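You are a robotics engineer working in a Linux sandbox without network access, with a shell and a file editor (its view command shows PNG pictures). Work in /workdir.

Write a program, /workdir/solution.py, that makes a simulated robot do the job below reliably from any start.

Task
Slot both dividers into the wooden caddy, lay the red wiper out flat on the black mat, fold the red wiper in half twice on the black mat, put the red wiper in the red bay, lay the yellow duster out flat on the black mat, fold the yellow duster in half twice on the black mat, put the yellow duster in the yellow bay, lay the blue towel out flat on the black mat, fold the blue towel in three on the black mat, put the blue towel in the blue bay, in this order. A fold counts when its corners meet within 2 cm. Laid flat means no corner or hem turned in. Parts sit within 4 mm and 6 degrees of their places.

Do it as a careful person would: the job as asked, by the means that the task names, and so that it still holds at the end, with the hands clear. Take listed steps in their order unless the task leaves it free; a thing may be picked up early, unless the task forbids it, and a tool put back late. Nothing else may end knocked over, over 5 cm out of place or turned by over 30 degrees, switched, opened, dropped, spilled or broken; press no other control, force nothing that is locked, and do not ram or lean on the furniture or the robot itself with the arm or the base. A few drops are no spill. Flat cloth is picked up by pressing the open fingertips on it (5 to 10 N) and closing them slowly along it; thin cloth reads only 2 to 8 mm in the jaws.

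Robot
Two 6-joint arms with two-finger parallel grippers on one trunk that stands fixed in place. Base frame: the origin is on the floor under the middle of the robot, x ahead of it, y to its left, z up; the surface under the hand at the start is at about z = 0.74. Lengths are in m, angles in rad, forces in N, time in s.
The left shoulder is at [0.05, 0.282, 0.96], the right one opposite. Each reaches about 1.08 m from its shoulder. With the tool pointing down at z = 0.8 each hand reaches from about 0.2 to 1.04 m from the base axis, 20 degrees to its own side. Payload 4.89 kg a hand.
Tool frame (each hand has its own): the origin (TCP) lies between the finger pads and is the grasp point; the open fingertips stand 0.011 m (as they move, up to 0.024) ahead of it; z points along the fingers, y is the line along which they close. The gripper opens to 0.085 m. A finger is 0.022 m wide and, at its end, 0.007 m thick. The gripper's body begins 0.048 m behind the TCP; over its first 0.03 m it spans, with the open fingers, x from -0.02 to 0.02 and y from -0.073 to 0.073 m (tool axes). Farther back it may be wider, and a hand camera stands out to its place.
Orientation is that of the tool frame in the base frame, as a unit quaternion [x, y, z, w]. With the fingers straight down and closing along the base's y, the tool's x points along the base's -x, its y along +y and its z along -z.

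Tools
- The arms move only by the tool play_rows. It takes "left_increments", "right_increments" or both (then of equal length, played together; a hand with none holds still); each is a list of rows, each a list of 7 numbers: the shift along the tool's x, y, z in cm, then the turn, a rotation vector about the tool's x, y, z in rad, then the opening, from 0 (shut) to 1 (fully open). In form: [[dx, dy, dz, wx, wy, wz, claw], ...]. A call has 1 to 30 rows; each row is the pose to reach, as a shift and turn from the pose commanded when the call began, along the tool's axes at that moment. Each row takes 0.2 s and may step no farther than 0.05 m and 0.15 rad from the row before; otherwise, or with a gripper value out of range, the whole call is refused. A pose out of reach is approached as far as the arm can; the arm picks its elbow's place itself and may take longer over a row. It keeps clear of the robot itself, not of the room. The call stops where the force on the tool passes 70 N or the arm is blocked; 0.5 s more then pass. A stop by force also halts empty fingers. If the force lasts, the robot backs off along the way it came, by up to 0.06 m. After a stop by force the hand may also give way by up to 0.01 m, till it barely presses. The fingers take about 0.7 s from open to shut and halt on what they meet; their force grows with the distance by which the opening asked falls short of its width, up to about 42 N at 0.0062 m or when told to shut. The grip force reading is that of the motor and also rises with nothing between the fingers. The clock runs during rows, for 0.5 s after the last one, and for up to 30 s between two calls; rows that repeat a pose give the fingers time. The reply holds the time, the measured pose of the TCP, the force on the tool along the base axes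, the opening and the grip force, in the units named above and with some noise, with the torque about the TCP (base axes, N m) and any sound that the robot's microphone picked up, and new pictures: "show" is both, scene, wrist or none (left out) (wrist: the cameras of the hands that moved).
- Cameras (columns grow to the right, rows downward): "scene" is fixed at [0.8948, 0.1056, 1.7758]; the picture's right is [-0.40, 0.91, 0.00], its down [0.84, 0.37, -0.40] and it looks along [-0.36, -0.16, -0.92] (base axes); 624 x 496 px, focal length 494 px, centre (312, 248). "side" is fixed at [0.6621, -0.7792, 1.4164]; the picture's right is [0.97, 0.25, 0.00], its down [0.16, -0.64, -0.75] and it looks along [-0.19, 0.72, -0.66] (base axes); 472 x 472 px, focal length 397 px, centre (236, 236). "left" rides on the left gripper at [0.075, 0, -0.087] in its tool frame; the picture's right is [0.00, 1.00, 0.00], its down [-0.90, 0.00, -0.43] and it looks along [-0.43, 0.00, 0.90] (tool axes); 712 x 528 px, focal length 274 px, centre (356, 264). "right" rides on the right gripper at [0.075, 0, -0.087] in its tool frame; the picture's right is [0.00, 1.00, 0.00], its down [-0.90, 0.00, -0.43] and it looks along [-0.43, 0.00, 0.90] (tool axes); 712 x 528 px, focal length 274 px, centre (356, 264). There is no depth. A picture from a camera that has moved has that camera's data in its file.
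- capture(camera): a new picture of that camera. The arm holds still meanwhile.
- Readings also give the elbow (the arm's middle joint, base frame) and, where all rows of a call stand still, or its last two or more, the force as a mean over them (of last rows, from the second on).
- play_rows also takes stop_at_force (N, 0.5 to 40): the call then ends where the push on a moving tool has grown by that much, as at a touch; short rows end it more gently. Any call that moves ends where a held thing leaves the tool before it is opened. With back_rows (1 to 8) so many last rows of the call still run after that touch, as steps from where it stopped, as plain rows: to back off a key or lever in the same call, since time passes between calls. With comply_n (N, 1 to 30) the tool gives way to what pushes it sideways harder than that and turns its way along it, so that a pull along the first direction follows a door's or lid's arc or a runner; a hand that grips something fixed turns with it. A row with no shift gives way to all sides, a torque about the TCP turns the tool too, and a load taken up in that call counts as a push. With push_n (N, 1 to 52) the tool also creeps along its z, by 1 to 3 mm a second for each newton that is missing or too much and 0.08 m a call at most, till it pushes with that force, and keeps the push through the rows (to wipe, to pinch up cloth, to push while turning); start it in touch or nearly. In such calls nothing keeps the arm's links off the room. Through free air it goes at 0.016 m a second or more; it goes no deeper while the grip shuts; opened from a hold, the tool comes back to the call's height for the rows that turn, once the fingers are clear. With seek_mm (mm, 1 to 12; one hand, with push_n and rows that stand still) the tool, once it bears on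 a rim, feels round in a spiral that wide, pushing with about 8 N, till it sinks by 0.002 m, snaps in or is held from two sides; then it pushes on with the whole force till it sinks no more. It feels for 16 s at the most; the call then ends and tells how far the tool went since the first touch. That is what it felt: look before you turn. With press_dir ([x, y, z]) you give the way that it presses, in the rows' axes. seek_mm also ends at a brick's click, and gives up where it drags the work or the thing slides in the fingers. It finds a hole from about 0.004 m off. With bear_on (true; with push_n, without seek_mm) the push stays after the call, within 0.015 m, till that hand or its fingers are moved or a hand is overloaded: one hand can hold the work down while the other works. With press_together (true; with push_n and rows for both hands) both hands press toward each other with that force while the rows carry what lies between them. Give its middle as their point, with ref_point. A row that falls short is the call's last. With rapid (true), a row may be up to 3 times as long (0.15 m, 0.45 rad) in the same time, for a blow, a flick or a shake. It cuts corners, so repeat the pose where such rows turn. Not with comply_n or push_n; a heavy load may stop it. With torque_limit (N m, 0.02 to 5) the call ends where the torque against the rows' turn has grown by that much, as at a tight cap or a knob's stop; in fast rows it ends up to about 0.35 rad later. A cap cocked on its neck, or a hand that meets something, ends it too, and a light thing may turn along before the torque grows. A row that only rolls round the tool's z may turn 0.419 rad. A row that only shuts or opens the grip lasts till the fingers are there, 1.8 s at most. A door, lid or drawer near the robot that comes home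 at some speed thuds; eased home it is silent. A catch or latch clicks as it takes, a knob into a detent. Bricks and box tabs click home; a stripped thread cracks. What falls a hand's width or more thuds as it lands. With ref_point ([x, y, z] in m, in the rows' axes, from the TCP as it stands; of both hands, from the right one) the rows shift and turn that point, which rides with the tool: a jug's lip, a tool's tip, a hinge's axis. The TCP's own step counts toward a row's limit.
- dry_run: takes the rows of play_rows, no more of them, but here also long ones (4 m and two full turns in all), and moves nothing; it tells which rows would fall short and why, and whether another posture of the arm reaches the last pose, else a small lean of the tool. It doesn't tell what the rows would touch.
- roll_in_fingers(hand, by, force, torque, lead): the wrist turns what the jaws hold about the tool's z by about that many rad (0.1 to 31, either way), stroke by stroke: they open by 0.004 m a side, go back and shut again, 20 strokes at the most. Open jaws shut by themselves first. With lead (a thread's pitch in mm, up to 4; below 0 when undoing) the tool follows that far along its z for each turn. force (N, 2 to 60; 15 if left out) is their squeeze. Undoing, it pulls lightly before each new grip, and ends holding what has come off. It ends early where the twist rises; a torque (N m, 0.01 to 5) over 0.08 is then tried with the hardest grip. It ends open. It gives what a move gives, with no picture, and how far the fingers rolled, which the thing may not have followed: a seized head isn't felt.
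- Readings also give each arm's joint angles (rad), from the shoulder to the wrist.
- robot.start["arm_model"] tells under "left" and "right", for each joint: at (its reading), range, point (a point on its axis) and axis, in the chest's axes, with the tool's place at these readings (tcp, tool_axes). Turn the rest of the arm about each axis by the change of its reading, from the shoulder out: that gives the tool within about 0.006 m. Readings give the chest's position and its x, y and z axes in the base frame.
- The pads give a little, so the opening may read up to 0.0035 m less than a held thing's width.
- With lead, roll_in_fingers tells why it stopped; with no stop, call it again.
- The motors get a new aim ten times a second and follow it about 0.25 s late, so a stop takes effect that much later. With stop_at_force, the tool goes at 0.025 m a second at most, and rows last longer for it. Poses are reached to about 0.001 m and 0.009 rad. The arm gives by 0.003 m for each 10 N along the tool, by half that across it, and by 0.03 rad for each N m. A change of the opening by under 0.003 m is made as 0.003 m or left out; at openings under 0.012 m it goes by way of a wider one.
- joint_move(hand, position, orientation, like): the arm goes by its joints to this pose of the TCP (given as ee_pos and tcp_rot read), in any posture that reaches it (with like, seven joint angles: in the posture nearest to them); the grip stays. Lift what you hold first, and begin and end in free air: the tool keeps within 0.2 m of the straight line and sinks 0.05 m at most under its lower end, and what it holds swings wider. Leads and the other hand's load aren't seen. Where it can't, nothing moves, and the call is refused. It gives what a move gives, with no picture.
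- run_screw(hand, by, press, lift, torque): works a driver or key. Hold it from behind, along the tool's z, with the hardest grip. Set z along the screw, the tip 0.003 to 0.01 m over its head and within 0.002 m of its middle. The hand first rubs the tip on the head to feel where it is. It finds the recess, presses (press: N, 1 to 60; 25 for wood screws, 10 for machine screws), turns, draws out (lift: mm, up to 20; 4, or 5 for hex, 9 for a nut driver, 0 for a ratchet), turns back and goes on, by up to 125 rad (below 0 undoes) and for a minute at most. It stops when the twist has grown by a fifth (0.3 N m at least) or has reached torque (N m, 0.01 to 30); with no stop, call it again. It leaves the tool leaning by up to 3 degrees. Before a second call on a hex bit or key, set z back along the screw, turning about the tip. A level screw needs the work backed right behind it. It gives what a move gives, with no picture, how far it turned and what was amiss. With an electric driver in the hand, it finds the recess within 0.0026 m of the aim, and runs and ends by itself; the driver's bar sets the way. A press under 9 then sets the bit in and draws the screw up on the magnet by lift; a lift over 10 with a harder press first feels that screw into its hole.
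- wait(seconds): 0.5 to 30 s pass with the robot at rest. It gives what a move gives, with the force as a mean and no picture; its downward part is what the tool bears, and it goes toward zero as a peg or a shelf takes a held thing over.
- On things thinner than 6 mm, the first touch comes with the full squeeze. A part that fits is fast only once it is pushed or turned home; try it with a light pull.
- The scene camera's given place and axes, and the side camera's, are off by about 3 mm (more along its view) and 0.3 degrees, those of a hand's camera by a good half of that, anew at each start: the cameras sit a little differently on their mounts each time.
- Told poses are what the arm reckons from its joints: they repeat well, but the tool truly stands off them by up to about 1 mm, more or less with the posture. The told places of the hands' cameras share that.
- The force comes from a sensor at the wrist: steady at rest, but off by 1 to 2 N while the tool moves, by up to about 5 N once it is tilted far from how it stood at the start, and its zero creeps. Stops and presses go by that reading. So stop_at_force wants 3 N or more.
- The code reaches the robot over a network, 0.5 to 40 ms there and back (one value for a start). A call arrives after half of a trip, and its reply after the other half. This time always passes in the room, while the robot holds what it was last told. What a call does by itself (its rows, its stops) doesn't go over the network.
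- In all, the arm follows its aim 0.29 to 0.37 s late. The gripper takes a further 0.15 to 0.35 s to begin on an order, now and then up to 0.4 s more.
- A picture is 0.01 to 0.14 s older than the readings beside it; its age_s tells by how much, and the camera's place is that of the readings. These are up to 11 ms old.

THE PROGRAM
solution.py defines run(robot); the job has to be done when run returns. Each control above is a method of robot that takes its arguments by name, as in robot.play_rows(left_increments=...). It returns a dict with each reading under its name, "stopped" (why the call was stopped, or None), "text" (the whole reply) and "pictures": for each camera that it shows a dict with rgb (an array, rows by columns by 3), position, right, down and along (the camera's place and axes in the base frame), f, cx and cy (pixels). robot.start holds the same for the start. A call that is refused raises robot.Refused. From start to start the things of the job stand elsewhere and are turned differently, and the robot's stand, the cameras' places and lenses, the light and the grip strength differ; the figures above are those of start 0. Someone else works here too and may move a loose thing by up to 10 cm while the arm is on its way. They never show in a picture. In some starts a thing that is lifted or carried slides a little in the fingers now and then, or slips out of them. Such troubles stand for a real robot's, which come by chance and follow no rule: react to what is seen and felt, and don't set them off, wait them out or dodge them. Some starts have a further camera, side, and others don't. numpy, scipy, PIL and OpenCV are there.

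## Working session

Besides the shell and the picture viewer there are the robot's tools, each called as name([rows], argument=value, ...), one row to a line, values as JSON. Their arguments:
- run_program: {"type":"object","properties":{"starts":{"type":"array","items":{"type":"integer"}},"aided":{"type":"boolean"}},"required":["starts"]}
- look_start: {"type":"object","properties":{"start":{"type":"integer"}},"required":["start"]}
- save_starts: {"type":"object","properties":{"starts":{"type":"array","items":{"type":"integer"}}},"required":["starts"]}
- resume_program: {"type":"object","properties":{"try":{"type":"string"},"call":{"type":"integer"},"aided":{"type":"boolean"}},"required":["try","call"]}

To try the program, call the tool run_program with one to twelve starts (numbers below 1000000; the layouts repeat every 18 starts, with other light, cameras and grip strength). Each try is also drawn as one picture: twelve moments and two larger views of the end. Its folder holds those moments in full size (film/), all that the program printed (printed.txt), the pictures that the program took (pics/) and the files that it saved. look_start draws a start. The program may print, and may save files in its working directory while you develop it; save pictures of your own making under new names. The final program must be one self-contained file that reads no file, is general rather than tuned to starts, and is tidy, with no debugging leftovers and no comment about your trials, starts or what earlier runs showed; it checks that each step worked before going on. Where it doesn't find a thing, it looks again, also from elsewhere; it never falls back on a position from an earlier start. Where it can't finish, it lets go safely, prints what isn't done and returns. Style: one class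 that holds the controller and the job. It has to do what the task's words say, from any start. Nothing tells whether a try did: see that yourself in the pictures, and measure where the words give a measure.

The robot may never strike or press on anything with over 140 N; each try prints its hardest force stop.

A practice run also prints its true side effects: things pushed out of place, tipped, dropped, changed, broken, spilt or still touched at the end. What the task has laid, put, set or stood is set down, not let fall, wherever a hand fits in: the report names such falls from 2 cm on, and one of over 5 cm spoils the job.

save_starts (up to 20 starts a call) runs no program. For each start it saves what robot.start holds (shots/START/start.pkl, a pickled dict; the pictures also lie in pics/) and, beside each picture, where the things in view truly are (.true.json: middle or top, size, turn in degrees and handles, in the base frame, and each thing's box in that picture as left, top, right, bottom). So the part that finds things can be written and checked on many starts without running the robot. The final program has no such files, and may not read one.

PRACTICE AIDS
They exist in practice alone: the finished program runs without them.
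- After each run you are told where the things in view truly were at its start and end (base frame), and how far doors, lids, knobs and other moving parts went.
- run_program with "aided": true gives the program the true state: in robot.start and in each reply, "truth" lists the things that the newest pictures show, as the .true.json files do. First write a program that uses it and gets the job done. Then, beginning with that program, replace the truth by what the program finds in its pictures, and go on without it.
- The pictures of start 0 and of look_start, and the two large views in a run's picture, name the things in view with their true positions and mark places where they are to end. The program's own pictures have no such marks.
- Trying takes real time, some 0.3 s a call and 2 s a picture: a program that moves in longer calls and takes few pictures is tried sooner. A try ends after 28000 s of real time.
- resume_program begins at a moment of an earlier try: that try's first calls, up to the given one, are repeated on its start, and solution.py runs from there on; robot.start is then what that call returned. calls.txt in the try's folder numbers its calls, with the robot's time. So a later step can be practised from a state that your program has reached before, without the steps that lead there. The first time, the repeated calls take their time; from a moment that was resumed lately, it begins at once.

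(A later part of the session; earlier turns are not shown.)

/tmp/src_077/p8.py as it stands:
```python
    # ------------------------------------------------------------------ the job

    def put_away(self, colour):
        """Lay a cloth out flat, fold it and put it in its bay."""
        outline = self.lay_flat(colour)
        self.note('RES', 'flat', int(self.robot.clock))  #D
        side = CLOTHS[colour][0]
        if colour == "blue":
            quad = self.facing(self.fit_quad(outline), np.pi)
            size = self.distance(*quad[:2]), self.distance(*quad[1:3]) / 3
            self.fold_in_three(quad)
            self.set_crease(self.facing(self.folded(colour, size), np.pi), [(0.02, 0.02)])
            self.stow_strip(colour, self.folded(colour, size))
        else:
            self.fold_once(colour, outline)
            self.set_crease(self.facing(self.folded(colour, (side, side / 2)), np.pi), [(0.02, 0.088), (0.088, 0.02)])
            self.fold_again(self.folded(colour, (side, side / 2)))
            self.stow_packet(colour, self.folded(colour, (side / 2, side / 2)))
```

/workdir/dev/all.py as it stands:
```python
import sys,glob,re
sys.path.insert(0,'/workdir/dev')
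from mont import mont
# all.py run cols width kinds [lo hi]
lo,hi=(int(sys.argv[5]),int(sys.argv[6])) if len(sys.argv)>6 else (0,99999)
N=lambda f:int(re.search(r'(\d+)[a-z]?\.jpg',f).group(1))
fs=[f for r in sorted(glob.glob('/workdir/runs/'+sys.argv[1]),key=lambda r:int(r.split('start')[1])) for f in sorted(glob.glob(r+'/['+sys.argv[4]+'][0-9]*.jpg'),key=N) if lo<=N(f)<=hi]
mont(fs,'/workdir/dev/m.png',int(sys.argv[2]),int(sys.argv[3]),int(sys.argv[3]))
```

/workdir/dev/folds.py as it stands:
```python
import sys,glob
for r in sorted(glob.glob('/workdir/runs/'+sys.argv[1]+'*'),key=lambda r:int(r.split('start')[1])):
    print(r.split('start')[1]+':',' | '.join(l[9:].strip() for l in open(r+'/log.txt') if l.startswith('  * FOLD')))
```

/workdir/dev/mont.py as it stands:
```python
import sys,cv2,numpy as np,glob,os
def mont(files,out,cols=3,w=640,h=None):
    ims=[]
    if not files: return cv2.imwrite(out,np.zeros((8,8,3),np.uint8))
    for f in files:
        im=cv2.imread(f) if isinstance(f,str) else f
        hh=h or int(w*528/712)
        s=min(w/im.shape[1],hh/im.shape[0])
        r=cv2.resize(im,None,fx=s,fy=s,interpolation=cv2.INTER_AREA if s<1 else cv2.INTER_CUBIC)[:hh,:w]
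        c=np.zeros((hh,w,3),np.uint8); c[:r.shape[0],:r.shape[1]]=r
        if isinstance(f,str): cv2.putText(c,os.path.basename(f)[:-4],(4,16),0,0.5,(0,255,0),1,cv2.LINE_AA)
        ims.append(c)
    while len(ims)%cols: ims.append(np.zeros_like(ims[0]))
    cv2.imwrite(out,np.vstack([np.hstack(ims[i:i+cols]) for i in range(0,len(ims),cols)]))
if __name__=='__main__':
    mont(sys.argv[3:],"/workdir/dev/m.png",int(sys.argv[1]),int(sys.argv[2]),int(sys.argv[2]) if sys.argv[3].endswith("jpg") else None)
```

resume_program(try="102_start30", call=96, aided=true)

```text
start 30: the program ran to its end; ended at 252 s after 48 calls; force stops 0; side effects: none; picture: runs/110_start30/film.png
truly, at the start (base frame, m): long divider middle [0.893, -0.311, 0.772], turned -85.0 degrees; short divider middle [0.854, -0.315, 0.772], turned -85.0 degrees; red wiper middle [0.779, 0.056, 0.755], its own corners [[0.745, 0.157, 0.758], [0.713, 0.073, 0.744], [0.814, 0.017, 0.741], [0.806, 0.131, 0.758]], 29% lying open; black mat top [0.512, 0.025, 0.744], turned -90.0 degrees; red bay top [0.472, -0.255, 0.746], turned -90.0 degrees; yellow duster middle [0.934, 0.006, 0.755], its own corners [[0.964, 0.113, 0.741], [0.929, 0.026, 0.74], [0.859, -0.106, 0.741], [1.011, 0.005, 0.741]], 28% lying open; yellow bay top [0.662, -0.255, 0.746], turned -90.0 degrees; blue towel middle [0.756, 0.301, 0.759], its own corners [[0.778, 0.376, 0.741], [0.798, 0.293, 0.741], [0.74, 0.211, 0.741], [0.64, 0.267, 0.741]], 26% lying open; blue bay top [0.567, -0.41, 0.746], turned -90.0 degrees; red scrap tray middle [0.727, 0.465, 0.756], turned -90.0 degrees
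truly, at the end (base frame, m): long divider middle [0.893, -0.311, 0.772], turned -85.0 degrees; short divider middle [0.854, -0.315, 0.772], turned -85.0 degrees; red wiper middle [0.773, 0.054, 0.752], its own corners [[0.687, 0.138, 0.741], [0.72, 0.056, 0.741], [0.811, 0.014, 0.741], [0.808, 0.13, 0.759]], 32% lying open; black mat top [0.512, 0.025, 0.744], turned -90.0 degrees; red bay top [0.472, -0.255, 0.746], turned -90.0 degrees; yellow duster middle [0.934, 0.006, 0.755], its own corners [[0.964, 0.113, 0.741], [0.929, 0.026, 0.74], [0.859, -0.106, 0.741], [1.011, 0.005, 0.741]], 28% lying open; yellow bay top [0.662, -0.255, 0.746], turned -90.0 degrees; blue towel middle [0.576, -0.401, 0.751], its own corners [[0.44, -0.371, 0.747], [0.446, -0.428, 0.767], [0.689, -0.454, 0.76], [0.694, -0.38, 0.747]], 33% lying open; blue bay top [0.567, -0.41, 0.746], turned -90.0 degrees; wooden caddy middle [0.567, -0.325, 0.762], turned -90.0 degrees; red scrap tray middle [0.727, 0.465, 0.756], turned -90.0 degrees; blue impeller middle [0.677, 0.59, 0.758], turned -78.0 degrees; short stitching lock middle [0.722, -0.64, 0.748], turned -96.0 degrees; long stitching lock middle [0.722, -0.69, 0.748], turned -90.0 degrees; cracked impeller middle [0.787, 0.59, 0.758], turned -90.0 degrees; medium stitching lock middle [0.722, -0.74, 0.748], turned -84.0 degrees
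```

```bash
cd /workdir; python3 dev/folds.py 110; ls runs/110_start30; tail -30 runs/110_start30/log.txt | cut -c1-220; python3 dev/all.py '110*' 4 400 fg
```

```text
30: 41 42 | down -42,-134 37,-136 40,134 -34,136 h28 | Q281/93/282/85 a3 o7.2/9.5 -40,-135 37,-138 38,135 -36,137 h23 | air 89,-35 91,16 -98,42 -82,-22 | down 115,-36 109,21 -110,44 -113,-28 h34 | BAY o5.2 127,-37 121,20 -122,46 -127,-28 h27
c001_left.pkl
c002_scene.pkl
c004_left.pkl
c010_left.pkl
c011_right.pkl
c013_left.pkl
c014_scene.pkl
c026_left.pkl
c029_right.pkl
c037_left.pkl
c038_scene.pkl
c041_left.pkl
c042_scene.pkl
c048_right.pkl
calls.txt
f026.jpg
f048.jpg
film
film.png
g014.jpg
g030.jpg
g038.jpg
g042.jpg
log.txt
pics
printed.txt
solution.py
v004.jpg
#26 211.1 capture{'camera': 'left'}
  * truth blue 0.36 0.767 [[0.613, 0.175, 0.745], [0.536, 0.178, 0.751], [0.535, -0.095, 0.766], [0.609, -0.097, 0.745]]
  * SEE blue  o7.2/9.5 A251 36%
  * FOLD Q281/93/282/85 a3 o7.2/9.5 -40,-135 37,-138 38,135 -36,137 h23
#27 213.2 {'rapid': True} | L [0.5389,0.4049,1.0137] F[-0.1,-0.7,0.0] o85.1
#28 218.5  | R [0.5766,-0.1,0.8495] F[-1.8,0.1,0.0] o85.1
#29 218.5 capture{'camera': 'right'}
#30 219.6  | L [0.5395,0.4054,1.0138] F[0.0,-0.7,-0.1] o85.1 | R [0.5759,-0.0998,0.9397] F[-1.6,-0.2,-0.2] o85.1
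#31 222.1 {'rapid': True} | L [0.5426,0.4052,1.0141] F[-0.1,-0.2,-0.1] o85.1 | R [0.5742,-0.0532,0.878] F[-0.2,-0.8,0.2] o85.1
#32 223.6  | R [0.5747,-0.0537,0.7685] F[-0.3,-0.7,-0.3] o58.0
#33 226.1 {'push_n': 6} | R [0.577,-0.0399,0.7708] F[-0.4,-3.4,16.7] o11.2 T[-0.13, -0.01, 0.02]
#34 227.0  | R [0.5746,-0.0396,0.7835] F[0.0,-0.2,-0.3] o5.2
#35 230.3  | R [0.5765,0.1146,1.044] F[-0.7,-0.6,-0.1] o5.2
#36 235.9  | R [0.3731,-0.4103,1.005] F[-0.8,-0.8,-0.7] o5.2
#37 235.9 capture{'camera': 'left'}
  * FOLD air 89,-35 91,16 -98,42 -82,-22
#38 235.9 capture{'camera': 'scene'}
#39 239.3  | R [0.6189,-0.4097,0.8197] F[0.5,-0.6,0.7] o5.2
#40 242.0  | R [0.6442,-0.4098,0.7792] F[-0.4,-0.8,1.4] o4.9
#41 242.0 capture{'camera': 'left'}
  * FOLD down 115,-36 109,21 -110,44 -113,-28 h34
#42 242.0 capture{'camera': 'scene'}
#43 243.5 {'push_n': 5} | R [0.6443,-0.41,0.7773] F[-0.6,-1.1,3.1] o4.9 T[0.14, -0.11, 0.0]
#44 246.2  | R [0.6791,-0.4095,0.7688] F[-0.7,-0.7,0.3] o70.0
#45 247.3  | R [0.6785,-0.4098,0.8392] F[0.2,-0.8,-0.7] o70.0
#46 248.2 {'rapid': True} | L [0.5426,0.4052,1.0142] F[0.1,-0.6,-0.1] o85.1
#47 251.6 {'rapid': True} | R [0.566,-0.4706,1.0387] F[-0.3,-0.7,0.0] o84.8
#48 251.6 capture{'camera': 'right'}
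  * FOLD BAY o5.2 127,-37 121,20 -122,46 -127,-28 h27
  * RES (np.True_, None)
```

```bash
cd /workdir; cat src/p6.py src/p8.py src/p9.py
```

```text
    # ------------------------------------------------------------------ folding

    def ridge_grips(self, quad, share, inset, give=0.0):
        """Grips for both hands on the line that lies a share of the way in from a quad's first side."""
        first, second = (quad[i] + share * (quad[3 - i] - quad[i]) for i in (0, 1))
        line = self.unit(second - first)
        out = -self.left_of(line)
        return {hand: dict(grip, out=out, give=-out * give)
                for hand, grip in self.abreast(first + line * inset, second - line * inset).items()}

    def check_hold(self, grips, holding):
        if not holding:
            self.put_back(grips)
            raise RuntimeError("a pinch came up empty")

    def take(self, grips, gap, layers=1):
        self.stage(grips)
        self.check_hold(grips, self.pinch(grips, gap, layers))

    def lay_flap(self, grips, point, way, height=0.006):
        """Set a pinched ridge down with its flap pointing ahead, and draw it flat."""
        path = ((-0.005, 0.04, -0.55), (0.008, 0.023, -0.55), (0, height, -0.45), (0, height, 0))
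        grips = self.trail(grips, point, way, path, step=0.015)
        self.spy('down')  #D
        self.release(grips, 0.07)

    def trail_down(self, grips):
        """Trail the two flaps that hang from a held ridge down onto the mat together."""
        self.spy('air')  #D
        path = ((-0.13, 0.125), (-0.08, 0.092), (-0.03, 0.06), (0.015, 0.028), (0.065, 0.01), (0.09, 0.005))
        return self.trail(grips, self.mat[:2], AHEAD, [(*point, 0.53) for point in path])

    def pinch_ridge(self, quad, share):
        """Pinch up a flat cloth at both ends of the line that lies a share of the way in from its first side."""
        grips = self.ridge_grips(quad, share, 0.014)
        self.take(grips, 0.056)
        return grips

    def fold_in_half(self, quad):
        """Hang a cloth from its middle line, which runs like the quad's first side, and lay it down."""
        grips = self.pinch_ridge(quad, 0.5)
        turn, start = self.wrap(np.pi / 2 - self.heading(grips["left"]["point"] - grips["right"]["point"])), self.middle(grips)
        grips = self.carry({hand: dict(grip, out=AHEAD) for hand, grip in grips.items()},
                           [(start - AHEAD * 0.03, turn, 0.06, -0.2), (self.mat[:2] - AHEAD * 0.1, turn, 0.1, -0.2),
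                            (self.mat[:2] - AHEAD * 0.13, turn, 0.14, 0)])
        self.tauten(0.02)
        self.pat_down(self.trail_down(grips))

    def fold_again(self, colour, quad):
        """Fold a halved cloth the same way. Its creased end is taken first, which starts an arch at its open end."""
        grips = self.ridge_grips(quad, 0.5, 0.014)
        creased, loose = ({hand: dict(grips[hand], pitch=0.0)} for hand in HANDS)
        self.stage(creased)
        self.gather(creased, 0.054, 0.018, 2)
        creased["left"]["pitch"] = -0.5
        self.check_hold(creased, self.close_on(creased, 0.005))
        pos, rot, _ = self.hold_at("right", loose["right"], 0.09)
        self.move({"right": [(pos - [0, 0.1, 0], rot), pos, pos, pos]}, **BRISK)
        shift = self.extent(colour, "right", loose["right"]).mean()
        self.note('FOLD', 'c%.1f' % (shift * 1000))  #D
        loose["right"]["point"] = loose["right"]["point"] + loose["right"]["out"] * np.clip(shift, -0.008, 0.008)
        self.gather(loose, *self.V[:2], 2)
        self.snap('right')  #D
        self.check_hold(loose, self.close_on(loose, self.V[2]))
        self.let_go(self.trail_down(self.lift({**creased, **loose}, self.mat[:2] - AHEAD * 0.13, 0.14)), topple=False)

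    def scoop(self, quad):
        """Slip a finger under the middle of a folded cloth's last crease, which faces ahead, and take hold of it."""
        nose, out = quad[:2].mean(0), -self.left_of(self.unit(quad[1] - quad[0]))
        nose = nose - out * np.clip(self.distance(nose, quad[2:].mean(0)) - 0.114, 0.004, 0.015)
        for roll, deeper in ((0.4, 0), (0.25, 0.006), (0.12, 0.012)):
            grip = dict(point=nose - out * deeper, out=out, yaw=self.heading(out) + np.pi / 2, pitch=0.0, roll=roll)
            path = [(0.04, 0.06, 0.036), (0.012, 0.012, 0.036), *[(0.01, 0.0005, 0.036)] * 2,
                    *[(0.002, 0.0005, 0.036)] * 2, *[(0, 0.001, 0.018)] * 3]
            self.stage({"right": grip})
            self.move({"right": [self.hold_at("right", dict(grip, point=grip["point"] + out * ahead), height, gap)
                                 for ahead, height, gap in path]})
            if self.close_on({"right": grip}, 0.004):
                return {"right": grip}
        raise RuntimeError("the folded cloth cannot be taken up")

    def extent(self, colour, hand, grip):
        """How far the cloth on the mat reaches behind and ahead of a grip, as the hand over it sees it."""
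        ticks = np.arange(-0.145, 0.145, 0.0005)
        grid = grip["point"] + ticks[:, None, None] * grip["out"] + np.linspace(-0.022, 0.022, 45)[:, None] * self.left_of(grip["out"])
        mask = self.colour_mask(self.sample(self.picture(hand), np.dstack([grid, np.full(grid.shape[:2], self.mat[2] + 0.002)])), colour)
        covered = ticks[mask.sum(1) > 3]
        return np.array([covered.min(initial=0), covered.max(initial=0)])

    def fold_in_three(self, colour, quad):
        """Pinch up the line a third of the way in from a quad's first side and lay it on the opposite hem."""
        grips = self.pinch_ridge(quad, 1 / 3)
        start, end = self.middle(grips), quad[2:].mean(0)
        way = self.unit(end - start)
        path = [(0.063 * (1 - np.cos(angle)), 0.008 + 0.06 * np.sin(angle), 0.18 * angle) for angle in (0.8, 1.2, 1.6, 2, 2.3, 2.3, 2.3)]
        grips = self.trail(grips, start, way, path, step=0.02)
        hem = {hand: grip["point"] + way * self.extent(colour, hand, grip)[1] for hand, grip in grips.items()}
        self.note('FOLD', *[int((hem[h] - grips[h]["point"]) @ way * 1000) for h in HANDS])  #D
        turn = self.wrap(self.heading(hem["left"] - hem["right"]) - self.heading(grips["left"]["point"] - grips["right"]["point"]))
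        goal = (hem["left"] + hem["right"]) / 2 - way * 0.021
        self.pat_down(self.carry(grips, [(goal - way * 0.003, turn, 0.025, 0.5), (goal, turn, 0.007, 0.55)], step=0.015))

    def let_go(self, grips, topple=True):
        """Open a little and draw the fingers off: ahead, so that the held crease topples, or along themselves."""
        self.spy('down')  #D
        routes = {}
        for hand, grip in grips.items():
            opened = self.pos[hand] + UP * 0.002
            away = self.at(grip["out"] * 0.035, 0.012) if topple else -self.rot[hand].apply(UP * 0.035)
            routes[hand] = [(None, None, 0.017), opened, opened, opened, opened + away, opened + away + UP * 0.02]
        self.move(routes, step=0.02)
        self.leave(grips)

    def pat_down(self, grips):
        """Let go of a crease, push it over and press it flat."""
        self.let_go(grips)
        out, (left, right) = grips["left"]["out"], (grips[hand]["point"] for hand in HANDS)
        pats = [{"left": dict(point=left + share * (right - left) + out * 0.015, out=out, slant=out,
                              yaw=self.heading(out), pitch=0.0)} for share in (0.2, 0.8)]
        self.stage(pats[0])
        for pat in pats:
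            self.press(pat, 6, gap=0.08)
            self.rise(pat, 0.07)

    def folded(self, colour, size, slack):
        """The quad of a folded cloth, its first side facing ahead, if its layers lie on each other within the slack."""
        outline = self.look_at_cloth(colour, (0.11, 0, 0.19))
        flaws = self.survey(colour, outline)
        sides = np.linalg.norm(flaws["quad"] - np.roll(flaws["quad"], -1, 0), axis=1)
        self.judge(sides, flaws)  #D
        excess = sides - np.tile(size, 2)
        if max(excess.max(), -0.7 * excess.min(), flaws["astray"]) > slack or not self.on_mat(outline):
            raise RuntimeError(f"the corners of the {colour} cloth do not meet")
        return flaws["quad"]

    # ------------------------------------------------------------------ stowing

    def draw_into_bay(self, grips, colour, length, path):
        """Lift a cloth that hangs this long and trail it over the near wall of its bay, from which the path is reckoned."""
        x, y, size, _ = PATCHES[colour]
        wall, way = self.placed(self.caddy, (x - size / 2 - 0.01, y)), self.toward(self.caddy[2])
        out = grips["right"]["out"]
        start, turn = self.middle(grips), self.wrap(self.heading(way) - self.heading(out))
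        self.carry(grips, [(start - out * length * back, 0, length * up + over)
                           for back, up, over in ((0.1, 0.5, 0), (0.7, 1, 0), (0.8, 1, 0.065))], step=0.03)
        grips = self.carry(grips, [(wall - way * 0.02, turn, length + over, 0.45) for over in (0.065, 0.025)], beat=SWING)
        self.spy('air')  #D
        return self.trail(grips, wall, way, path)

    def stow_packet(self, colour, quad):
        path = ((0.02, 0.105, 0.5), (0.07, 0.06, 0.5), (0.115, 0.022, 0.45), (0.138, 0.009, 0.3))
        self.let_go(self.draw_into_bay(self.scoop(quad), colour, 0.112, path), topple=False)

    def stow_strip(self, colour, quad):
        """Take a cloth that is folded in three by one end and draw it along its bay."""
        quad = self.facing(quad, -np.pi / 2)
        end, out = quad[:2].mean(0), self.unit(quad[:2].mean(0) - quad.mean(0))
        length = 2 * self.distance(end, quad.mean(0))
        grips = {"right": dict(point=end - out * length / 6, out=out, yaw=self.heading(out) + np.pi / 2, pitch=0.0, give=-out * 0.014)}
        self.take(grips, 0.058, 3)
        drop = 0.75 * length
        grips = self.draw_into_bay(grips, colour, drop, ((0.04, drop - 0.01, 0.2), (0.15, 0.1, 0), (0.24, 0.05, -0.2)))
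        way = self.toward(self.caddy[2])
        self.lay_flap(grips, self.middle(grips) + way * 0.02, way, 0.01)


    def lies_in_bay(self, colour):
        """Whether a cloth covers the label of its bay, and the outline of what lies of it elsewhere on the caddy."""
        bay = PATCHES[colour]
        centre = self.at(self.placed(self.caddy, bay), FLOOR)
        self.move({"left": [self.aside("left")]}, **BRISK)
        pic = self.look_from("right", self.placed(self.caddy, (bay[0], bay[1] - 0.06)), TABLE + 0.3, self.caddy[2] - np.pi / 2)
        self.inbay(pic, centre)  #D
        covered = np.mean(self.shades(self.top_view(pic, centre, 0.025))[1] < 0.22) < 0.01
        mask = np.uint8(self.colour_mask(self.top_view(pic, centre, 0.36), colour, 0.55))
        self.blank(mask, pic, centre, 0.001, np.add(bay, (0, 0, 0.026, 0.026)), (FLOOR, RIM))
        for outline in self.outlines(self.wider_than(mask, 7), centre, 0.36, least=0.0002):
            if np.all(np.abs(self.local(self.caddy, outline)) < np.array(CADDY[2:]) / 2 + 0.025, axis=1).any():
                return covered, outline
        return covered, None

    def fetch_back(self, colour):
        """Lift a cloth out of the caddy, if it lies in it or on it. True if it is then in the right hand."""
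        covered, stray = self.lies_in_bay(colour)
        if not covered and stray is None:
            return False
        near = np.array(PATCHES[colour][:2]) if stray is None else self.local(self.caddy, stray.mean(0))
        places = [np.clip(near, *self.box_corners(np.subtract(bay, (0, 0, 0.06, 0.06)))[::2])
                  for bay in ([PATCHES[colour]] if covered else PATCHES.values())]
        point = self.placed(self.caddy, min(places, key=lambda place: self.distance(place, near)))
        grips = {"right": dict(point=point, out=np.zeros(2), yaw=self.caddy[2], pitch=0.0)}
        self.stage(grips)
        self.go("right", *self.hold_at("right", grips["right"], 0.07, PINCH))
        self.go("right", *self.hold_at("right", grips["right"], 0.004, PINCH), stop_at_force=4)
        self.play({"right": [(self.pos["right"], self.rot["right"], gap) for gap in [PINCH] * 4 + [0.0] * 2]}, True, push_n=6)
        return self.lifts(grips)

    # ------------------------------------------------------------------ the job

    def fold(self, colour, outline, slack):
        """Fold a cloth that lies flat, and return the quad that it then covers."""
        (width, length), quad = CLOTHS[colour], self.fit_quad(outline)
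        if colour == "blue":
            self.fold_in_three(colour, self.facing(quad, np.pi))
            return self.folded(colour, (length, width / 3), 2 * slack)
        self.fold_in_half(self.facing(quad, 0))
        self.fold_again(colour, self.facing(self.folded(colour, (width, width / 2), 1.1 * slack), np.pi / 2))
        return self.folded(colour, (width / 2, width / 2), slack)

    def put_away(self, colour):
        """Lay a cloth out flat, fold it and put it in its bay. If a step fails, begin again on the mat."""
        for slack in (0.007, 0.007, 0.008, 0.008, 0.009, 0.01, 0.012, 0.015):
            stowing = False
            try:
                outline = self.lay_flat(colour)
                self.note('RES', 'flat', int(self.robot.clock))  #D
                quad, stowing = self.fold(colour, outline, slack), True
                self.find_caddy()
                (self.stow_strip if colour == "blue" else self.stow_packet)(colour, quad)
                covered, stray = self.lies_in_bay(colour)
                if covered and stray is None:
                    return
                raise RuntimeError(f"the {colour} cloth does not lie in its bay")
            except RuntimeError as trouble:
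                self.set_down(trouble)
                if stowing and self.fetch_back(colour):
                    self.set_down(f"the {colour} cloth goes back to the mat")
        raise RuntimeError(f"the {colour} cloth could not be folded and stowed")

    def work(self):
        """Do the steps in their order, and tell what is left undone."""
        steps = [(f"slot in the {name} divider", self.slot_divider, name) for name in SLOTS]
        steps += [(f"lay out, fold and stow the {colour} cloth", self.put_away, colour) for colour in CLOTHS]
        undone = []
        for title, step, which in steps:
            try:
                if self.caddy is None:
                    self.find_mat()
                    self.find_caddy()
                step(which)
                self.note('RES', 'done', which, int(self.robot.clock))  #D
            except (RuntimeError, self.robot.Refused) as trouble:
                undone.append(f"{title} ({trouble})")
                self.note('TROUBLE', 'UNDONE', trouble)  #D
                with contextlib.suppress(RuntimeError, self.robot.Refused):
                    self.set_down(trouble)
        with contextlib.suppress(RuntimeError, self.robot.Refused):
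            self.rise(HANDS, 0.25)
        print("not done: " + "; ".join(undone) if undone else "all done")


def run(robot):
    CaddyJob(robot).work()
```

View /workdir/dev/m.png

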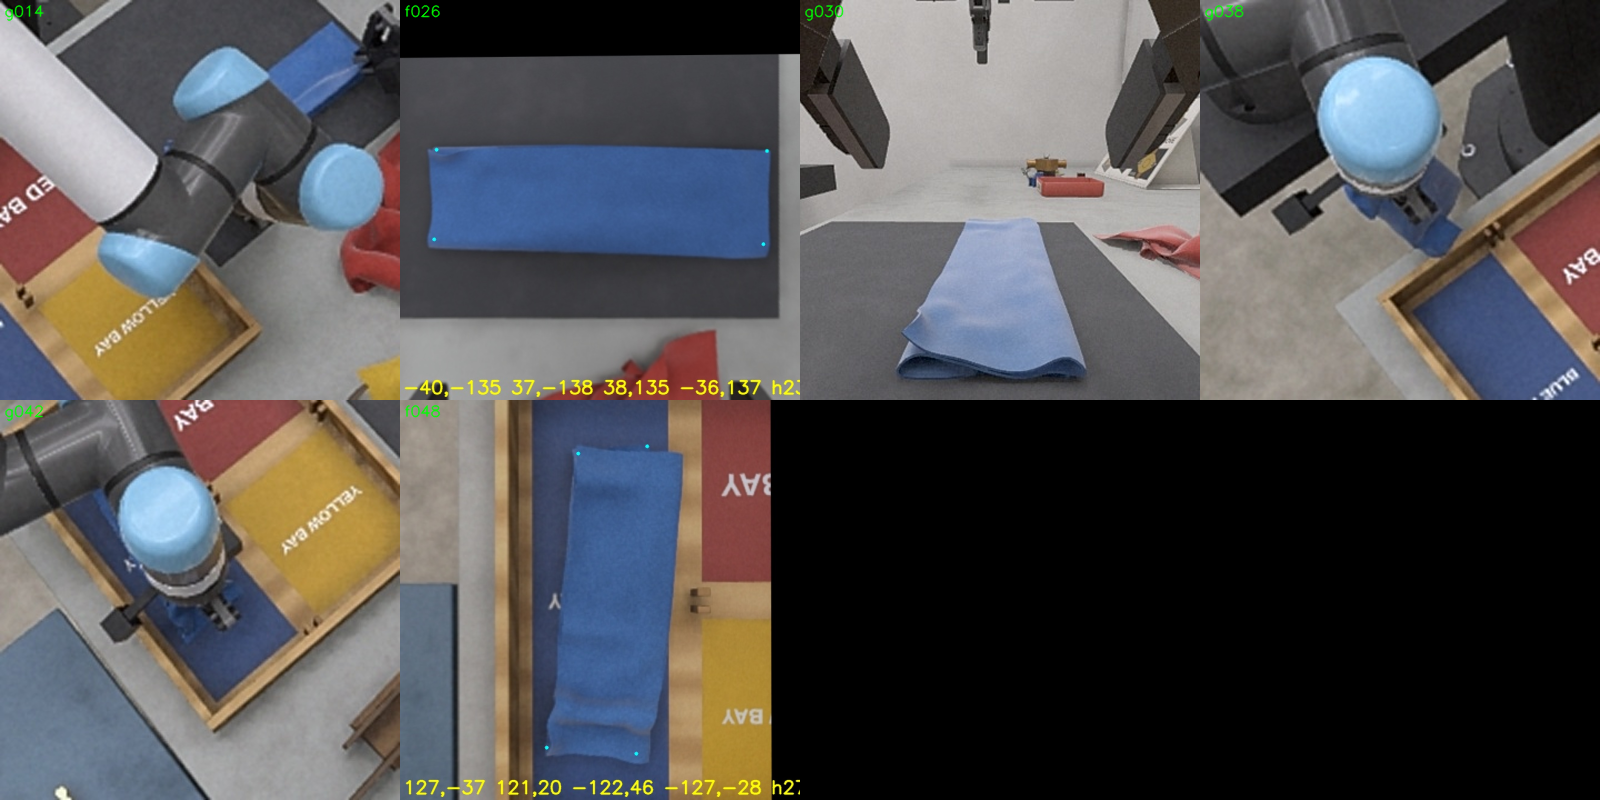

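```bash
cd /workdir; cat src/p0.py src/p3.py
```

```text
"""Slot two dividers into a caddy, then lay out, fold and stow three cloths."""
import contextlib
import itertools
import re

import cv2
import numpy as np
from scipy import ndimage
from scipy.spatial.transform import Rotation

HANDS = ("left", "right")
SIDE = {"left": 1, "right": -1}
OTHER = {"left": "right", "right": "left"}
BRISK = dict(step=0.07, turn=0.3, rapid=True)   # pace for moves through free air
SWING = 5                   # rows that one swing of a hanging cloth lasts; moves of that length leave it still
UP = np.array([0.0, 0.0, 1.0])
AHEAD = np.array([1.0, 0.0])
TABLE = 0.74                # height of the work surface
JAW = 0.085                 # full opening of a gripper
FINGERTIP = 0.024           # nearly shut fingertips stand this far ahead of the TCP
MAT_SIZE, MAT_THICKNESS = 0.33, 0.004
PINCH = 0.04                # opening with which flat cloth is pinched up
HEM_INSET = 0.016           # a finger this far in from a hem stands fully on the cloth
NARROW = 0.013              # opening with which the fingertips press and wipe
CLOTHS = {"red": (0.255, 0.255), "yellow": (0.255, 0.255), "blue": (0.255, 0.276)}
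LINES = ((0, 1), (1, 2), (2, 3), (3, 0), (0, 2), (1, 3))    # the hems and diagonals of a cloth, by their corners
COLOURS = {"red": (2, 15, 0.42), "yellow": (47, 11, 0.45), "blue": (216, 16, 0.3)}  # hue, its spread, least saturation

# The caddy in its own axes, x along its long sides. Boxes are (middle x, middle y, size x, size y).
CADDY = (0, 0, 0.394, 0.324)
PATCHES = {"red": (-0.095, 0.07, 0.158, 0.142), "yellow": (0.095, 0.07, 0.158, 0.142), "blue": (0, -0.085, 0.348, 0.11)}
SLOTS = {"long": (0, -0.016, 0.372, 0.006), "short": (0, 0.0695, 0.006, 0.163)}
FLOOR, POSTS, RIM = TABLE + 0.006, TABLE + 0.04, TABLE + 0.044
DIVIDER_HEIGHT, DIVIDER_TOP = 0.048, TABLE + 0.056      # the top of one that stands in the rest


class CaddyJob:
    """The controller and the job. A step that goes wrong raises RuntimeError and is tried again."""

    def __init__(self, robot):
        self.robot = robot
        self.state = dict(robot.start)
        self.pos, self.rot, self.gap = {}, {}, {}   # what each hand was last told
        self.unsure = set()                         # hands whose aim the robot has changed by itself
        for hand in HANDS:
            self.pos[hand], self.rot[hand] = self.measured(hand)
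            self.gap[hand] = min(JAW, self.opening(hand))
            self.gap[hand] *= self.gap[hand] > 0.012  #D
        self.mat = self.caddy = None
        self.casts = {}                             # each camera's colour cast
        self.mounts = {}                            # how far each hand's camera sits from its told place, in tool axes
        self.missed = []                            # places where a pinch has just come up empty

    # ------------------------------------------------------------------ geometry

    @staticmethod
    def unit(v):
        return np.asarray(v, float) / max(np.linalg.norm(v), 1e-9)

    @staticmethod
    def distance(a, b):
        """Distance as seen from above."""
        return float(np.hypot(a[0] - b[0], a[1] - b[1]))

    @staticmethod
    def heading(v):
        return float(np.arctan2(v[1], v[0]))

    @staticmethod
    def toward(angle):
        return np.array([np.cos(angle), np.sin(angle)])

    @staticmethod
    def left_of(v):
        return np.array([-v[1], v[0]])

    @staticmethod
    def wrap(angle, period=2 * np.pi):
        return (angle + period / 2) % period - period / 2

    @staticmethod
    def at(xy, z):
        return np.array([xy[0], xy[1], z], float)

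    @staticmethod
    def spin(angle):
        return Rotation.from_rotvec(UP * angle)

    @staticmethod
    def down(yaw=0.0, pitch=0.0, roll=0.0):
        """Fingers down and closing across the heading yaw; pitch leans the wrist toward that heading."""
        return Rotation.from_euler("ZYX", [yaw, np.pi + pitch, roll])

    def yaw(self, rot):
        return self.wrap(self.heading(rot.apply([0, 1, 0])) - np.pi / 2)

    @staticmethod
    def retreat(gap):
        """How far the fingertips draw back as the fingers swing open."""
        return 0.057 - np.sqrt(0.057 ** 2 - (gap / 2 - 0.006) ** 2)

    def tips(self, xy, z, yaw, pitch=0.0, gap=None, lean=(0, 0)):
        """The waypoint that puts the lowest edge of the fingertips at height z over xy, the wrist tilted by lean."""
        rot = Rotation.from_rotvec(self.at(self.left_of(lean), 0)) * self.down(yaw, pitch)
        edge = np.abs(rot.as_matrix()[2, :2]) @ [0.011, 0.007 + (gap or 0) / 2]
        return self.at(xy, z + edge) - rot.apply(UP * FINGERTIP), rot, gap

    # ------------------------------------------------------------------ the arms

    @staticmethod
    def arm_base(hand):
        return np.array([0.06, 0.42 * SIDE[hand], 0.96])

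    def easy_yaw(self, hand, pos):
        """The yaw at which the last joint is in the middle of its range."""
        reach = np.asarray(pos[:2]) - self.arm_base(hand)[:2]
        return self.heading(reach) + SIDE[hand] * np.arcsin(min(1.0, 0.127 / np.linalg.norm(reach)))

    def unwound(self, hand, pos, yaw):
        middle = self.easy_yaw(hand, pos)
        return middle + self.wrap(yaw - middle)

    def within_twist(self, hand, pos, yaw):
        middle = self.easy_yaw(hand, pos)
        return float(np.clip(yaw, middle - 2.96, middle + 2.96))

    def wrist(self, hand, pos, rot):
        """The three wrist joints, from the tool inward."""
        outer = pos - rot.apply(UP * 0.242)
        normal = self.at(self.left_of(self.toward(self.easy_yaw(hand, outer))), 0)
        middle = outer - 0.1 * self.unit(np.cross(rot.apply(UP), normal))
        return outer, middle, middle + SIDE[hand] * 0.127 * normal

    def reaches(self, hand, pos, rot, *_):
        outer, middle, inner = self.wrist(hand, pos, rot) - self.arm_base(hand)
        return np.linalg.norm(inner) < 0.805 and np.linalg.norm(outer) > 0.288 and min(middle[0], outer[0] - 0.05) > 0.06

    def nearest(self, hand, pos):
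        """The place nearest to pos that a hand reaches with its fingers down."""
        inward = self.at(self.unit((self.arm_base(hand) - pos)[:2]), 0)
        places = (pos + inward * shift for shift in sorted(np.arange(-0.2, 0.6, 0.01), key=abs))
        return next((place for place in (pos, *places) if self.reaches(hand, place, self.down())), pos)

    def clearance(self, poses):
        """The least room between the two hands and wrists, each taken as a set of balls."""
        hand_balls = (((0, 0.045, -0.055), 0.025), ((0, -0.045, -0.055), 0.025), ((0.075, 0, -0.095), 0.028),
                      ((-0.04, 0, -0.12), 0.03), ((0, 0, -0.12), 0.045), ((0, 0, -0.18), 0.045))
        balls = []
        for hand, (pos, rot, *_) in poses.items():
            outer, middle, inner = self.wrist(hand, pos, rot)
            balls.append([(pos + rot.apply(centre), radius) for centre, radius in hand_balls]
                         + [(outer, 0.055), (middle, 0.055), (middle + 0.3 * (middle - outer), 0.05), (inner, 0.06)])
        return min(np.linalg.norm(p - q) - r - s for (p, r), (q, s) in itertools.product(*balls))

    def measured(self, hand):
        return np.array(self.state[hand + "_ee_pos"]), Rotation.from_quat(self.state[hand + "_tcp_rot"])

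    def opening(self, hand):
        return self.state[hand + "_opening"]

    def force(self, hand):
        return np.array(self.state[hand + "_wrist_force"])

    def holds(self, hand):
        return self.gap[hand] == 0 and self.opening(hand) > 0.001

    def play(self, paths, may_slip=False, **options):
        """Play rows given as (position, rotation, gap) in the base frame. True if they ended at a touch."""
        count = max(len(path) for path in paths.values())
        paths = {hand: list(path) + [path[-1]] * (count - len(path)) for hand, path in paths.items()}
        for first in range(0, max(count - 1, 1), 29):
            rows = {}
            for hand, path in paths.items():
                back = self.rot[hand].inv()
                rows[hand + "_increments"] = [
                    np.r_[100 * back.apply(pos - self.pos[hand]), (back * rot).as_rotvec(), min(gap / JAW, 1)].tolist()
                    for pos, rot, gap in path[first:first + 30]]
            self.state.update(self.robot.play_rows(**rows, **options))
            stopped, short = self.state["stopped"] or "", False
            yielding, row = bool(stopped) or "push_n" in options, re.search(r"row (\d+)", stopped)
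            last = min(first + (int(row[1]) if row else 30), count) - 1
            for hand, path in paths.items():
                self.pos[hand], self.rot[hand], self.gap[hand] = path[last]
                pos, rot = self.measured(hand)
                shift, turn = np.linalg.norm(pos - self.pos[hand]), (rot * self.rot[hand].inv()).magnitude()
                short |= shift > 0.03 or turn > 0.14
                if yielding or hand in self.unsure or shift > 0.003:
                    self.pos[hand] = pos
                if turn > 0.03:
                    self.rot[hand] = rot
                (self.unsure.add if yielding else self.unsure.discard)(hand)
            if "left the tool" in stopped:
                if not may_slip and any(self.gap[hand] == 0 and not self.holds(hand) for hand in paths):
                    raise RuntimeError("something slipped out of the fingers")
                return self.move({hand: path[last:] for hand, path in paths.items()}, may_slip=may_slip, **options)
            if stopped and "stop_at_force" in options:
                return True
            if stopped or (short and "push_n" not in options):
                raise RuntimeError(stopped or "a pose is out of reach")
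        return False

    def move(self, routes, step=0.045, turn=0.135, beat=1, **options):
        """Take each hand through its waypoints (position, rotation, gap); what is left out or None stays.

        Each leg lasts a multiple of beat rows.
        """
        paths = {hand: [] for hand in routes}
        now = {hand: (self.pos[hand], self.rot[hand], self.gap[hand]) for hand in routes}
        for leg in range(max(len(route) for route in routes.values())):
            goal, turns, count = {}, {}, 1
            for hand, route in routes.items():
                point = route[min(leg, len(route) - 1)]
                point = (*point, None, None) if isinstance(point, tuple) else (point, None, None)
                goal[hand] = tuple(old if new is None else new for old, new in zip(now[hand], point))
                (p0, r0, _), (p1, r1, _) = now[hand], goal[hand]
                angle = self.unwound(hand, p1, self.yaw(r1)) - self.unwound(hand, p0, self.yaw(r0))
                lean = ((self.spin(angle) * r0).inv() * r1).as_rotvec()
                turns[hand] = angle, lean
                count = max(count, np.linalg.norm(p1 - p0) / step, (abs(angle) + np.linalg.norm(lean)) / turn)
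            for hand in routes:
                (p0, r0, _), (p1, _, gap), (angle, lean) = now[hand], goal[hand], turns[hand]
                paths[hand] += [(p0 + (p1 - p0) * f, self.spin(angle * f) * r0 * Rotation.from_rotvec(lean * f), gap)
                                for f in np.linspace(0, 1, beat * int(np.ceil(count / beat)) + 1)[1:]]
            now = goal
        return self.play(paths, **options)

    def go(self, hand, pos=None, rot=None, gap=None, **options):
        return self.move({hand: [(pos, rot, gap)]}, **options)

    def rise(self, hands=HANDS, height=0.1):
        self.move({hand: [self.at(self.pos[hand], max(self.pos[hand][2], TABLE + height))] for hand in hands})

    def aside(self, hand):
        """Where a hand waits while the other one works over the mat."""
        return self.mat + [0.03, SIDE[hand] * 0.38, 0.27], self.down(), JAW

    # ------------------------------------------------------------------ handling cloth
    # A grip is a dict: the point to pinch, the direction "out" along which the fingers close (toward the
    # loose flap beside the ridge), and the yaw and pitch of the hand. It may also tell by how much the wrist
    # rolls toward "out", the slant at which the hand comes down, and how far it gives way as it closes,
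    # so that one finger stays put.

    def surface(self, point):
        on_mat = np.abs(np.asarray(point[:2]) - self.mat[:2]).max() < MAT_SIZE / 2 + 0.02
        return self.mat[2] - (0 if on_mat else MAT_THICKNESS)

    @staticmethod
    def hem_grip(corner, side, inset=0.028):
        """The grip near a corner whose ridge runs beside the given one of its two hems."""
        along, across = corner["sides"][side], corner["sides"][1 - side]
        return dict(point=corner["point"] + along * HEM_INSET + across * inset, out=-across, give=across * PINCH / 2)

    def stances(self, hand, grip, goal, turn, leans=(0.0,)):
        """The (cost, yaw, pitch) with which a hand can take a grip and bring it to goal, turning by turn."""
        if "yaw" in grip:
            options = [(self.unwound(hand, grip["point"], grip["yaw"]), grip["pitch"])]
        else:
            options = itertools.product(self.heading(grip["out"]) + np.pi * np.arange(-2.5, 3), leans)
        found = []
        for yaw, pitch in options:
            strain = max(abs(yaw - self.easy_yaw(hand, grip["point"])), abs(yaw + turn - self.easy_yaw(hand, goal)))
            if strain < 2.7 and all(self.reaches(hand, *self.tips(grip["point"], TABLE + z, yaw, pitch)) for z in (0, 0.07)):
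                found.append((0.2 * strain + 3 * abs(pitch) + 0.3 * (pitch > 0), yaw, pitch))
        return sorted(found)

    def plan_pair(self, grips):
        """Give two grips the stances with which the hands get side by side untouched. Return the cost or None."""
        line = grips["left"]["point"] - grips["right"]["point"]
        turn, span = self.wrap(np.pi / 2 - self.heading(line)), np.linalg.norm(line)
        middle = grips["right"]["point"] + line / 2
        choices = [self.stances(hand, grips[hand], self.mat + [0, SIDE[hand] * span / 2, 0], turn, (0, -0.3, 0.3))
                   for hand in HANDS]
        for choice in sorted(itertools.product(*choices), key=lambda pair: pair[0][0] + pair[1][0]):
            room = min(self.clearance({
                hand: self.tips(middle + SIDE[hand] * span / 2 * self.toward(self.heading(line) + turn * f),
                                TABLE, yaw + turn * f, pitch)
                for hand, (_, yaw, pitch) in zip(HANDS, choice)}) for f in (0, 0.3, 0.6, 1))
            if room > 0.022:
                for hand, (_, yaw, pitch) in zip(HANDS, choice):
                    grips[hand] = dict(grips[hand], yaw=yaw, pitch=pitch)
                return choice[0][0] + choice[1][0] + 0.2 * abs(turn)
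        return None

    @staticmethod
    def middle(grips):
        return np.mean([grip["point"] for grip in grips.values()], axis=0)

    def abreast(self, first, second):
        """Grips for both hands that close across the line between two points; close together, they lean apart."""
        right, left = sorted((first, second), key=lambda point: point[1] + 0.3 * point[0])
        line = self.unit(left - right)
        pitch = -float(np.clip((0.15 + 0.02 * abs(line[0]) - self.distance(left, right)) * 4.2, 0, 0.42))
        return {hand: dict(point=point, out=SIDE[hand] * line, pitch=pitch,
                           yaw=self.wrap(self.heading(line) - np.pi / 2) - SIDE[hand] * np.pi / 2)
                for hand, point in zip(HANDS, (left, right))}

    def hold_at(self, hand, grip, height, gap=None):
        """The waypoint for a grip at a height over the mat; the wrist leans further where the reach asks for it."""
        yaw, lean = self.within_twist(hand, grip["point"], grip["yaw"]), grip["out"] * grip.get("roll", 0)
        poses = [self.tips(grip["point"], self.mat[2] + height, yaw, grip["pitch"] + more, gap, lean)
                 for more in (0, -0.1, 0.1, -0.2, 0.2, -0.3, 0.3)]
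        return next((pose for pose in poses if self.reaches(hand, *pose)), poses[0])

    def feasible(self, grips):
        poses = {hand: self.hold_at(hand, grip, 0) for hand, grip in grips.items()}
        return all(self.reaches(hand, *pose) for hand, pose in poses.items()) and self.clearance(poses) > 0.004

    def stage(self, grips):
        """Bring the hands over their grips; if one is to stand before the other, they come one by one."""
        poses = {hand: self.hold_at(hand, grips[hand], 0.11) if hand in grips else self.aside(hand) for hand in HANDS}
        if len(grips) == 2 and abs(self.unit(poses["left"][0] - poses["right"][0])[0]) > 0.5:
            self.go("left", *poses["left"], **BRISK)
            self.go("right", poses["right"][0] - [0, 0.1, 0], poses["right"][1], **BRISK)
        self.move({hand: [pose] for hand, pose in poses.items()}, **BRISK)

    def leave(self, hands=HANDS):
        """Open the hands, lift them off the cloth and part them. Taut cloth clings to them, so they first draw together."""
        room = self.clearance({hand: (self.pos[hand], self.rot[hand]) for hand in HANDS})
        closer = self.unit((self.pos["right"] - self.pos["left"])[:2]) * np.clip(room / 2, 0.003, 0.008) * (len(hands) - 1)
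        routes = {}
        for hand in hands:
            slack = self.pos[hand] + self.at(SIDE[hand] * closer, 0.018)
            top = self.at(slack, max(slack[2], TABLE + 0.11))
            routes[hand] = [self.pos[hand] + UP * 0.01, *[(slack, None, max(self.gap[hand], 0.034))] * 3,
                            top, top + [0, -0.08 * (hand == "right"), 0.035]]
        self.move(routes)

    def approach(self, grips, gap, layers=1):
        """Bring the open fingertips down to just over the cloth."""
        self.move({hand: [self.hold_at(hand, dict(grip, point=grip["point"] - grip.get("slant", 0) * height),
                                       self.surface(grip["point"]) - self.mat[2] - self.retreat(gap) + height, gap)
                          for height in (0.07, 0.015, 0.002 + 0.0012 * layers)] for hand, grip in grips.items()})

    def press(self, grips, force, stroke=0.0, gap=NARROW):
        """Press the fingertips on the cloth, and stroke outward a little if asked to."""
        self.approach(grips, gap, 2)
        shifts = [0] * 5 + [stroke / 2, stroke, stroke - 0.003, stroke - 0.003] * int(stroke > 0)
        self.play({hand: [(self.pos[hand] + self.at(grip["out"] * shift, 0), self.rot[hand], gap) for shift in shifts]
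                   for hand, grip in grips.items()}, push_n=force)

    def gather(self, grips, gap, narrowed, layers):
        """Press the open fingertips on the cloth and close them along it."""
        self.approach(grips, gap, layers)
        self.play({hand: [(self.pos[hand] + self.at(grip.get("give", (0, 0)), 0) * shut, self.rot[hand], narrowed if shut else gap)
                          for shut in (0, 0, 0, 0, 1, 1)] for hand, grip in grips.items()}, True, push_n=6)

    def lifts(self, grips):
        """Lift a little. True if all hands hold."""
        self.move({hand: [self.pos[hand] + UP * 0.02] for hand in grips}, may_slip=True)
        self.tag += ' o' + '/'.join(f'{self.opening(h) * 1000:.1f}' for h in grips)  #D
        return all(self.holds(hand) for hand in grips)

    def pinch(self, grips, gap=PINCH, layers=1):
        self.gather(grips, gap, 0.0, layers)
        return self.lifts(grips)

    def close_on(self, grips, height):
        """Stop pressing and close on gathered cloth at a height over the mat; that way its layers stay together."""
        poses = {hand: self.hold_at(hand, grip, height) for hand, grip in grips.items()}
        self.move({hand: [self.pos[hand] + UP * 0.004, pose, pose] for hand, pose in poses.items()}, may_slip=True)
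        self.move({hand: [(*pose[:2], 0.0)] * 2 for hand, pose in poses.items()}, may_slip=True)
        return self.lifts(grips)

    def release(self, grips, gap=0.05):
        """Open the fingers while they press on the cloth; the outer one draws the pinched ridge flat again."""
        self.play({hand: [(self.pos[hand], self.rot[hand], 0)] * 4 for hand in grips}, may_slip=True, push_n=5)
        gaps = np.linspace(0, gap, int(gap / 0.007))
        self.play({hand: [(self.pos[hand] + self.at(grip["out"] * wide / 2, -self.retreat(wide)), self.rot[hand], ahead)
                          for wide, ahead in zip(gaps, [*gaps[1:], gap])] for hand, grip in grips.items()})
        self.rise(grips)

    def put_back(self, grips):
        """Undo a pinch where it was made."""
        self.move({hand: [self.pos[hand] - UP * 0.016] for hand in grips}, may_slip=True)
        self.release({hand: dict(grip, out=grip["out"] * ("give" in grip)) for hand, grip in grips.items()})

    def carry(self, grips, path, **options):
        """Move the hands as one through (middle, turn, height over the mat[, roll]). Return the grips as they then are."""
        grips = {hand: dict(grip, point=(self.pos[hand] + self.rot[hand].apply(UP * FINGERTIP))[:2])
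                 for hand, grip in grips.items()}
        routes, moved = {hand: [] for hand in grips}, {}
        for (middle, turn, height, *roll), (hand, grip) in itertools.product(path, grips.items()):
            spin = self.spin(turn).as_matrix()[:2, :2]
            moved[hand] = dict(grip, point=middle + spin @ (grip["point"] - self.middle(grips)),
                               yaw=grip["yaw"] + turn, out=spin @ grip["out"], roll=sum(roll))
            routes[hand].append(self.hold_at(hand, moved[hand], height))
        self.move(routes, **options)
        return moved

    def trail(self, grips, origin, way, path, step=0.025):
        """Draw held cloth in the direction way, through (distance from origin, height over the mat, roll)."""
        grips = {hand: dict(grip, out=way) for hand, grip in grips.items()}
        return self.carry(grips, [(origin + way * along, 0, height, roll) for along, height, roll in path], step=step)

    def lift(self, grips, goal, height):
        """Lift with both hands, swinging them round each other until they are side by side."""
        start, turn = self.middle(grips), self.wrap(np.pi / 2 - self.heading(grips["left"]["point"] - grips["right"]["point"]))
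        return self.carry(grips, [(start + (goal - start) * f, turn * f, height * f ** 0.6) for f in (1 / 3, 2 / 3, 1)])

    def tauten(self, most):
        """Draw the hands apart until the cloth between them pulls, then ease off. True if it did pull."""
        pulled = self.move({hand: [self.pos[hand] + [0, SIDE[hand] * most / 2, 0]] for hand in HANDS},
                           step=0.003, stop_at_force=3)
        pull = (self.force("right") - self.force("left"))[1] / 2
        self.tag += f' d{(self.pos["left"][1] - self.pos["right"][1]) * 1000:.0f} F{pull:.0f}' + '' * pulled + '?' * (not pulled)  #D
        ease = 0.002 + 0.0005 * np.clip(pull, 0, 12)
        self.move({hand: [self.pos[hand] - [0, SIDE[hand] * ease, 0]] for hand in HANDS})
        return pulled
```

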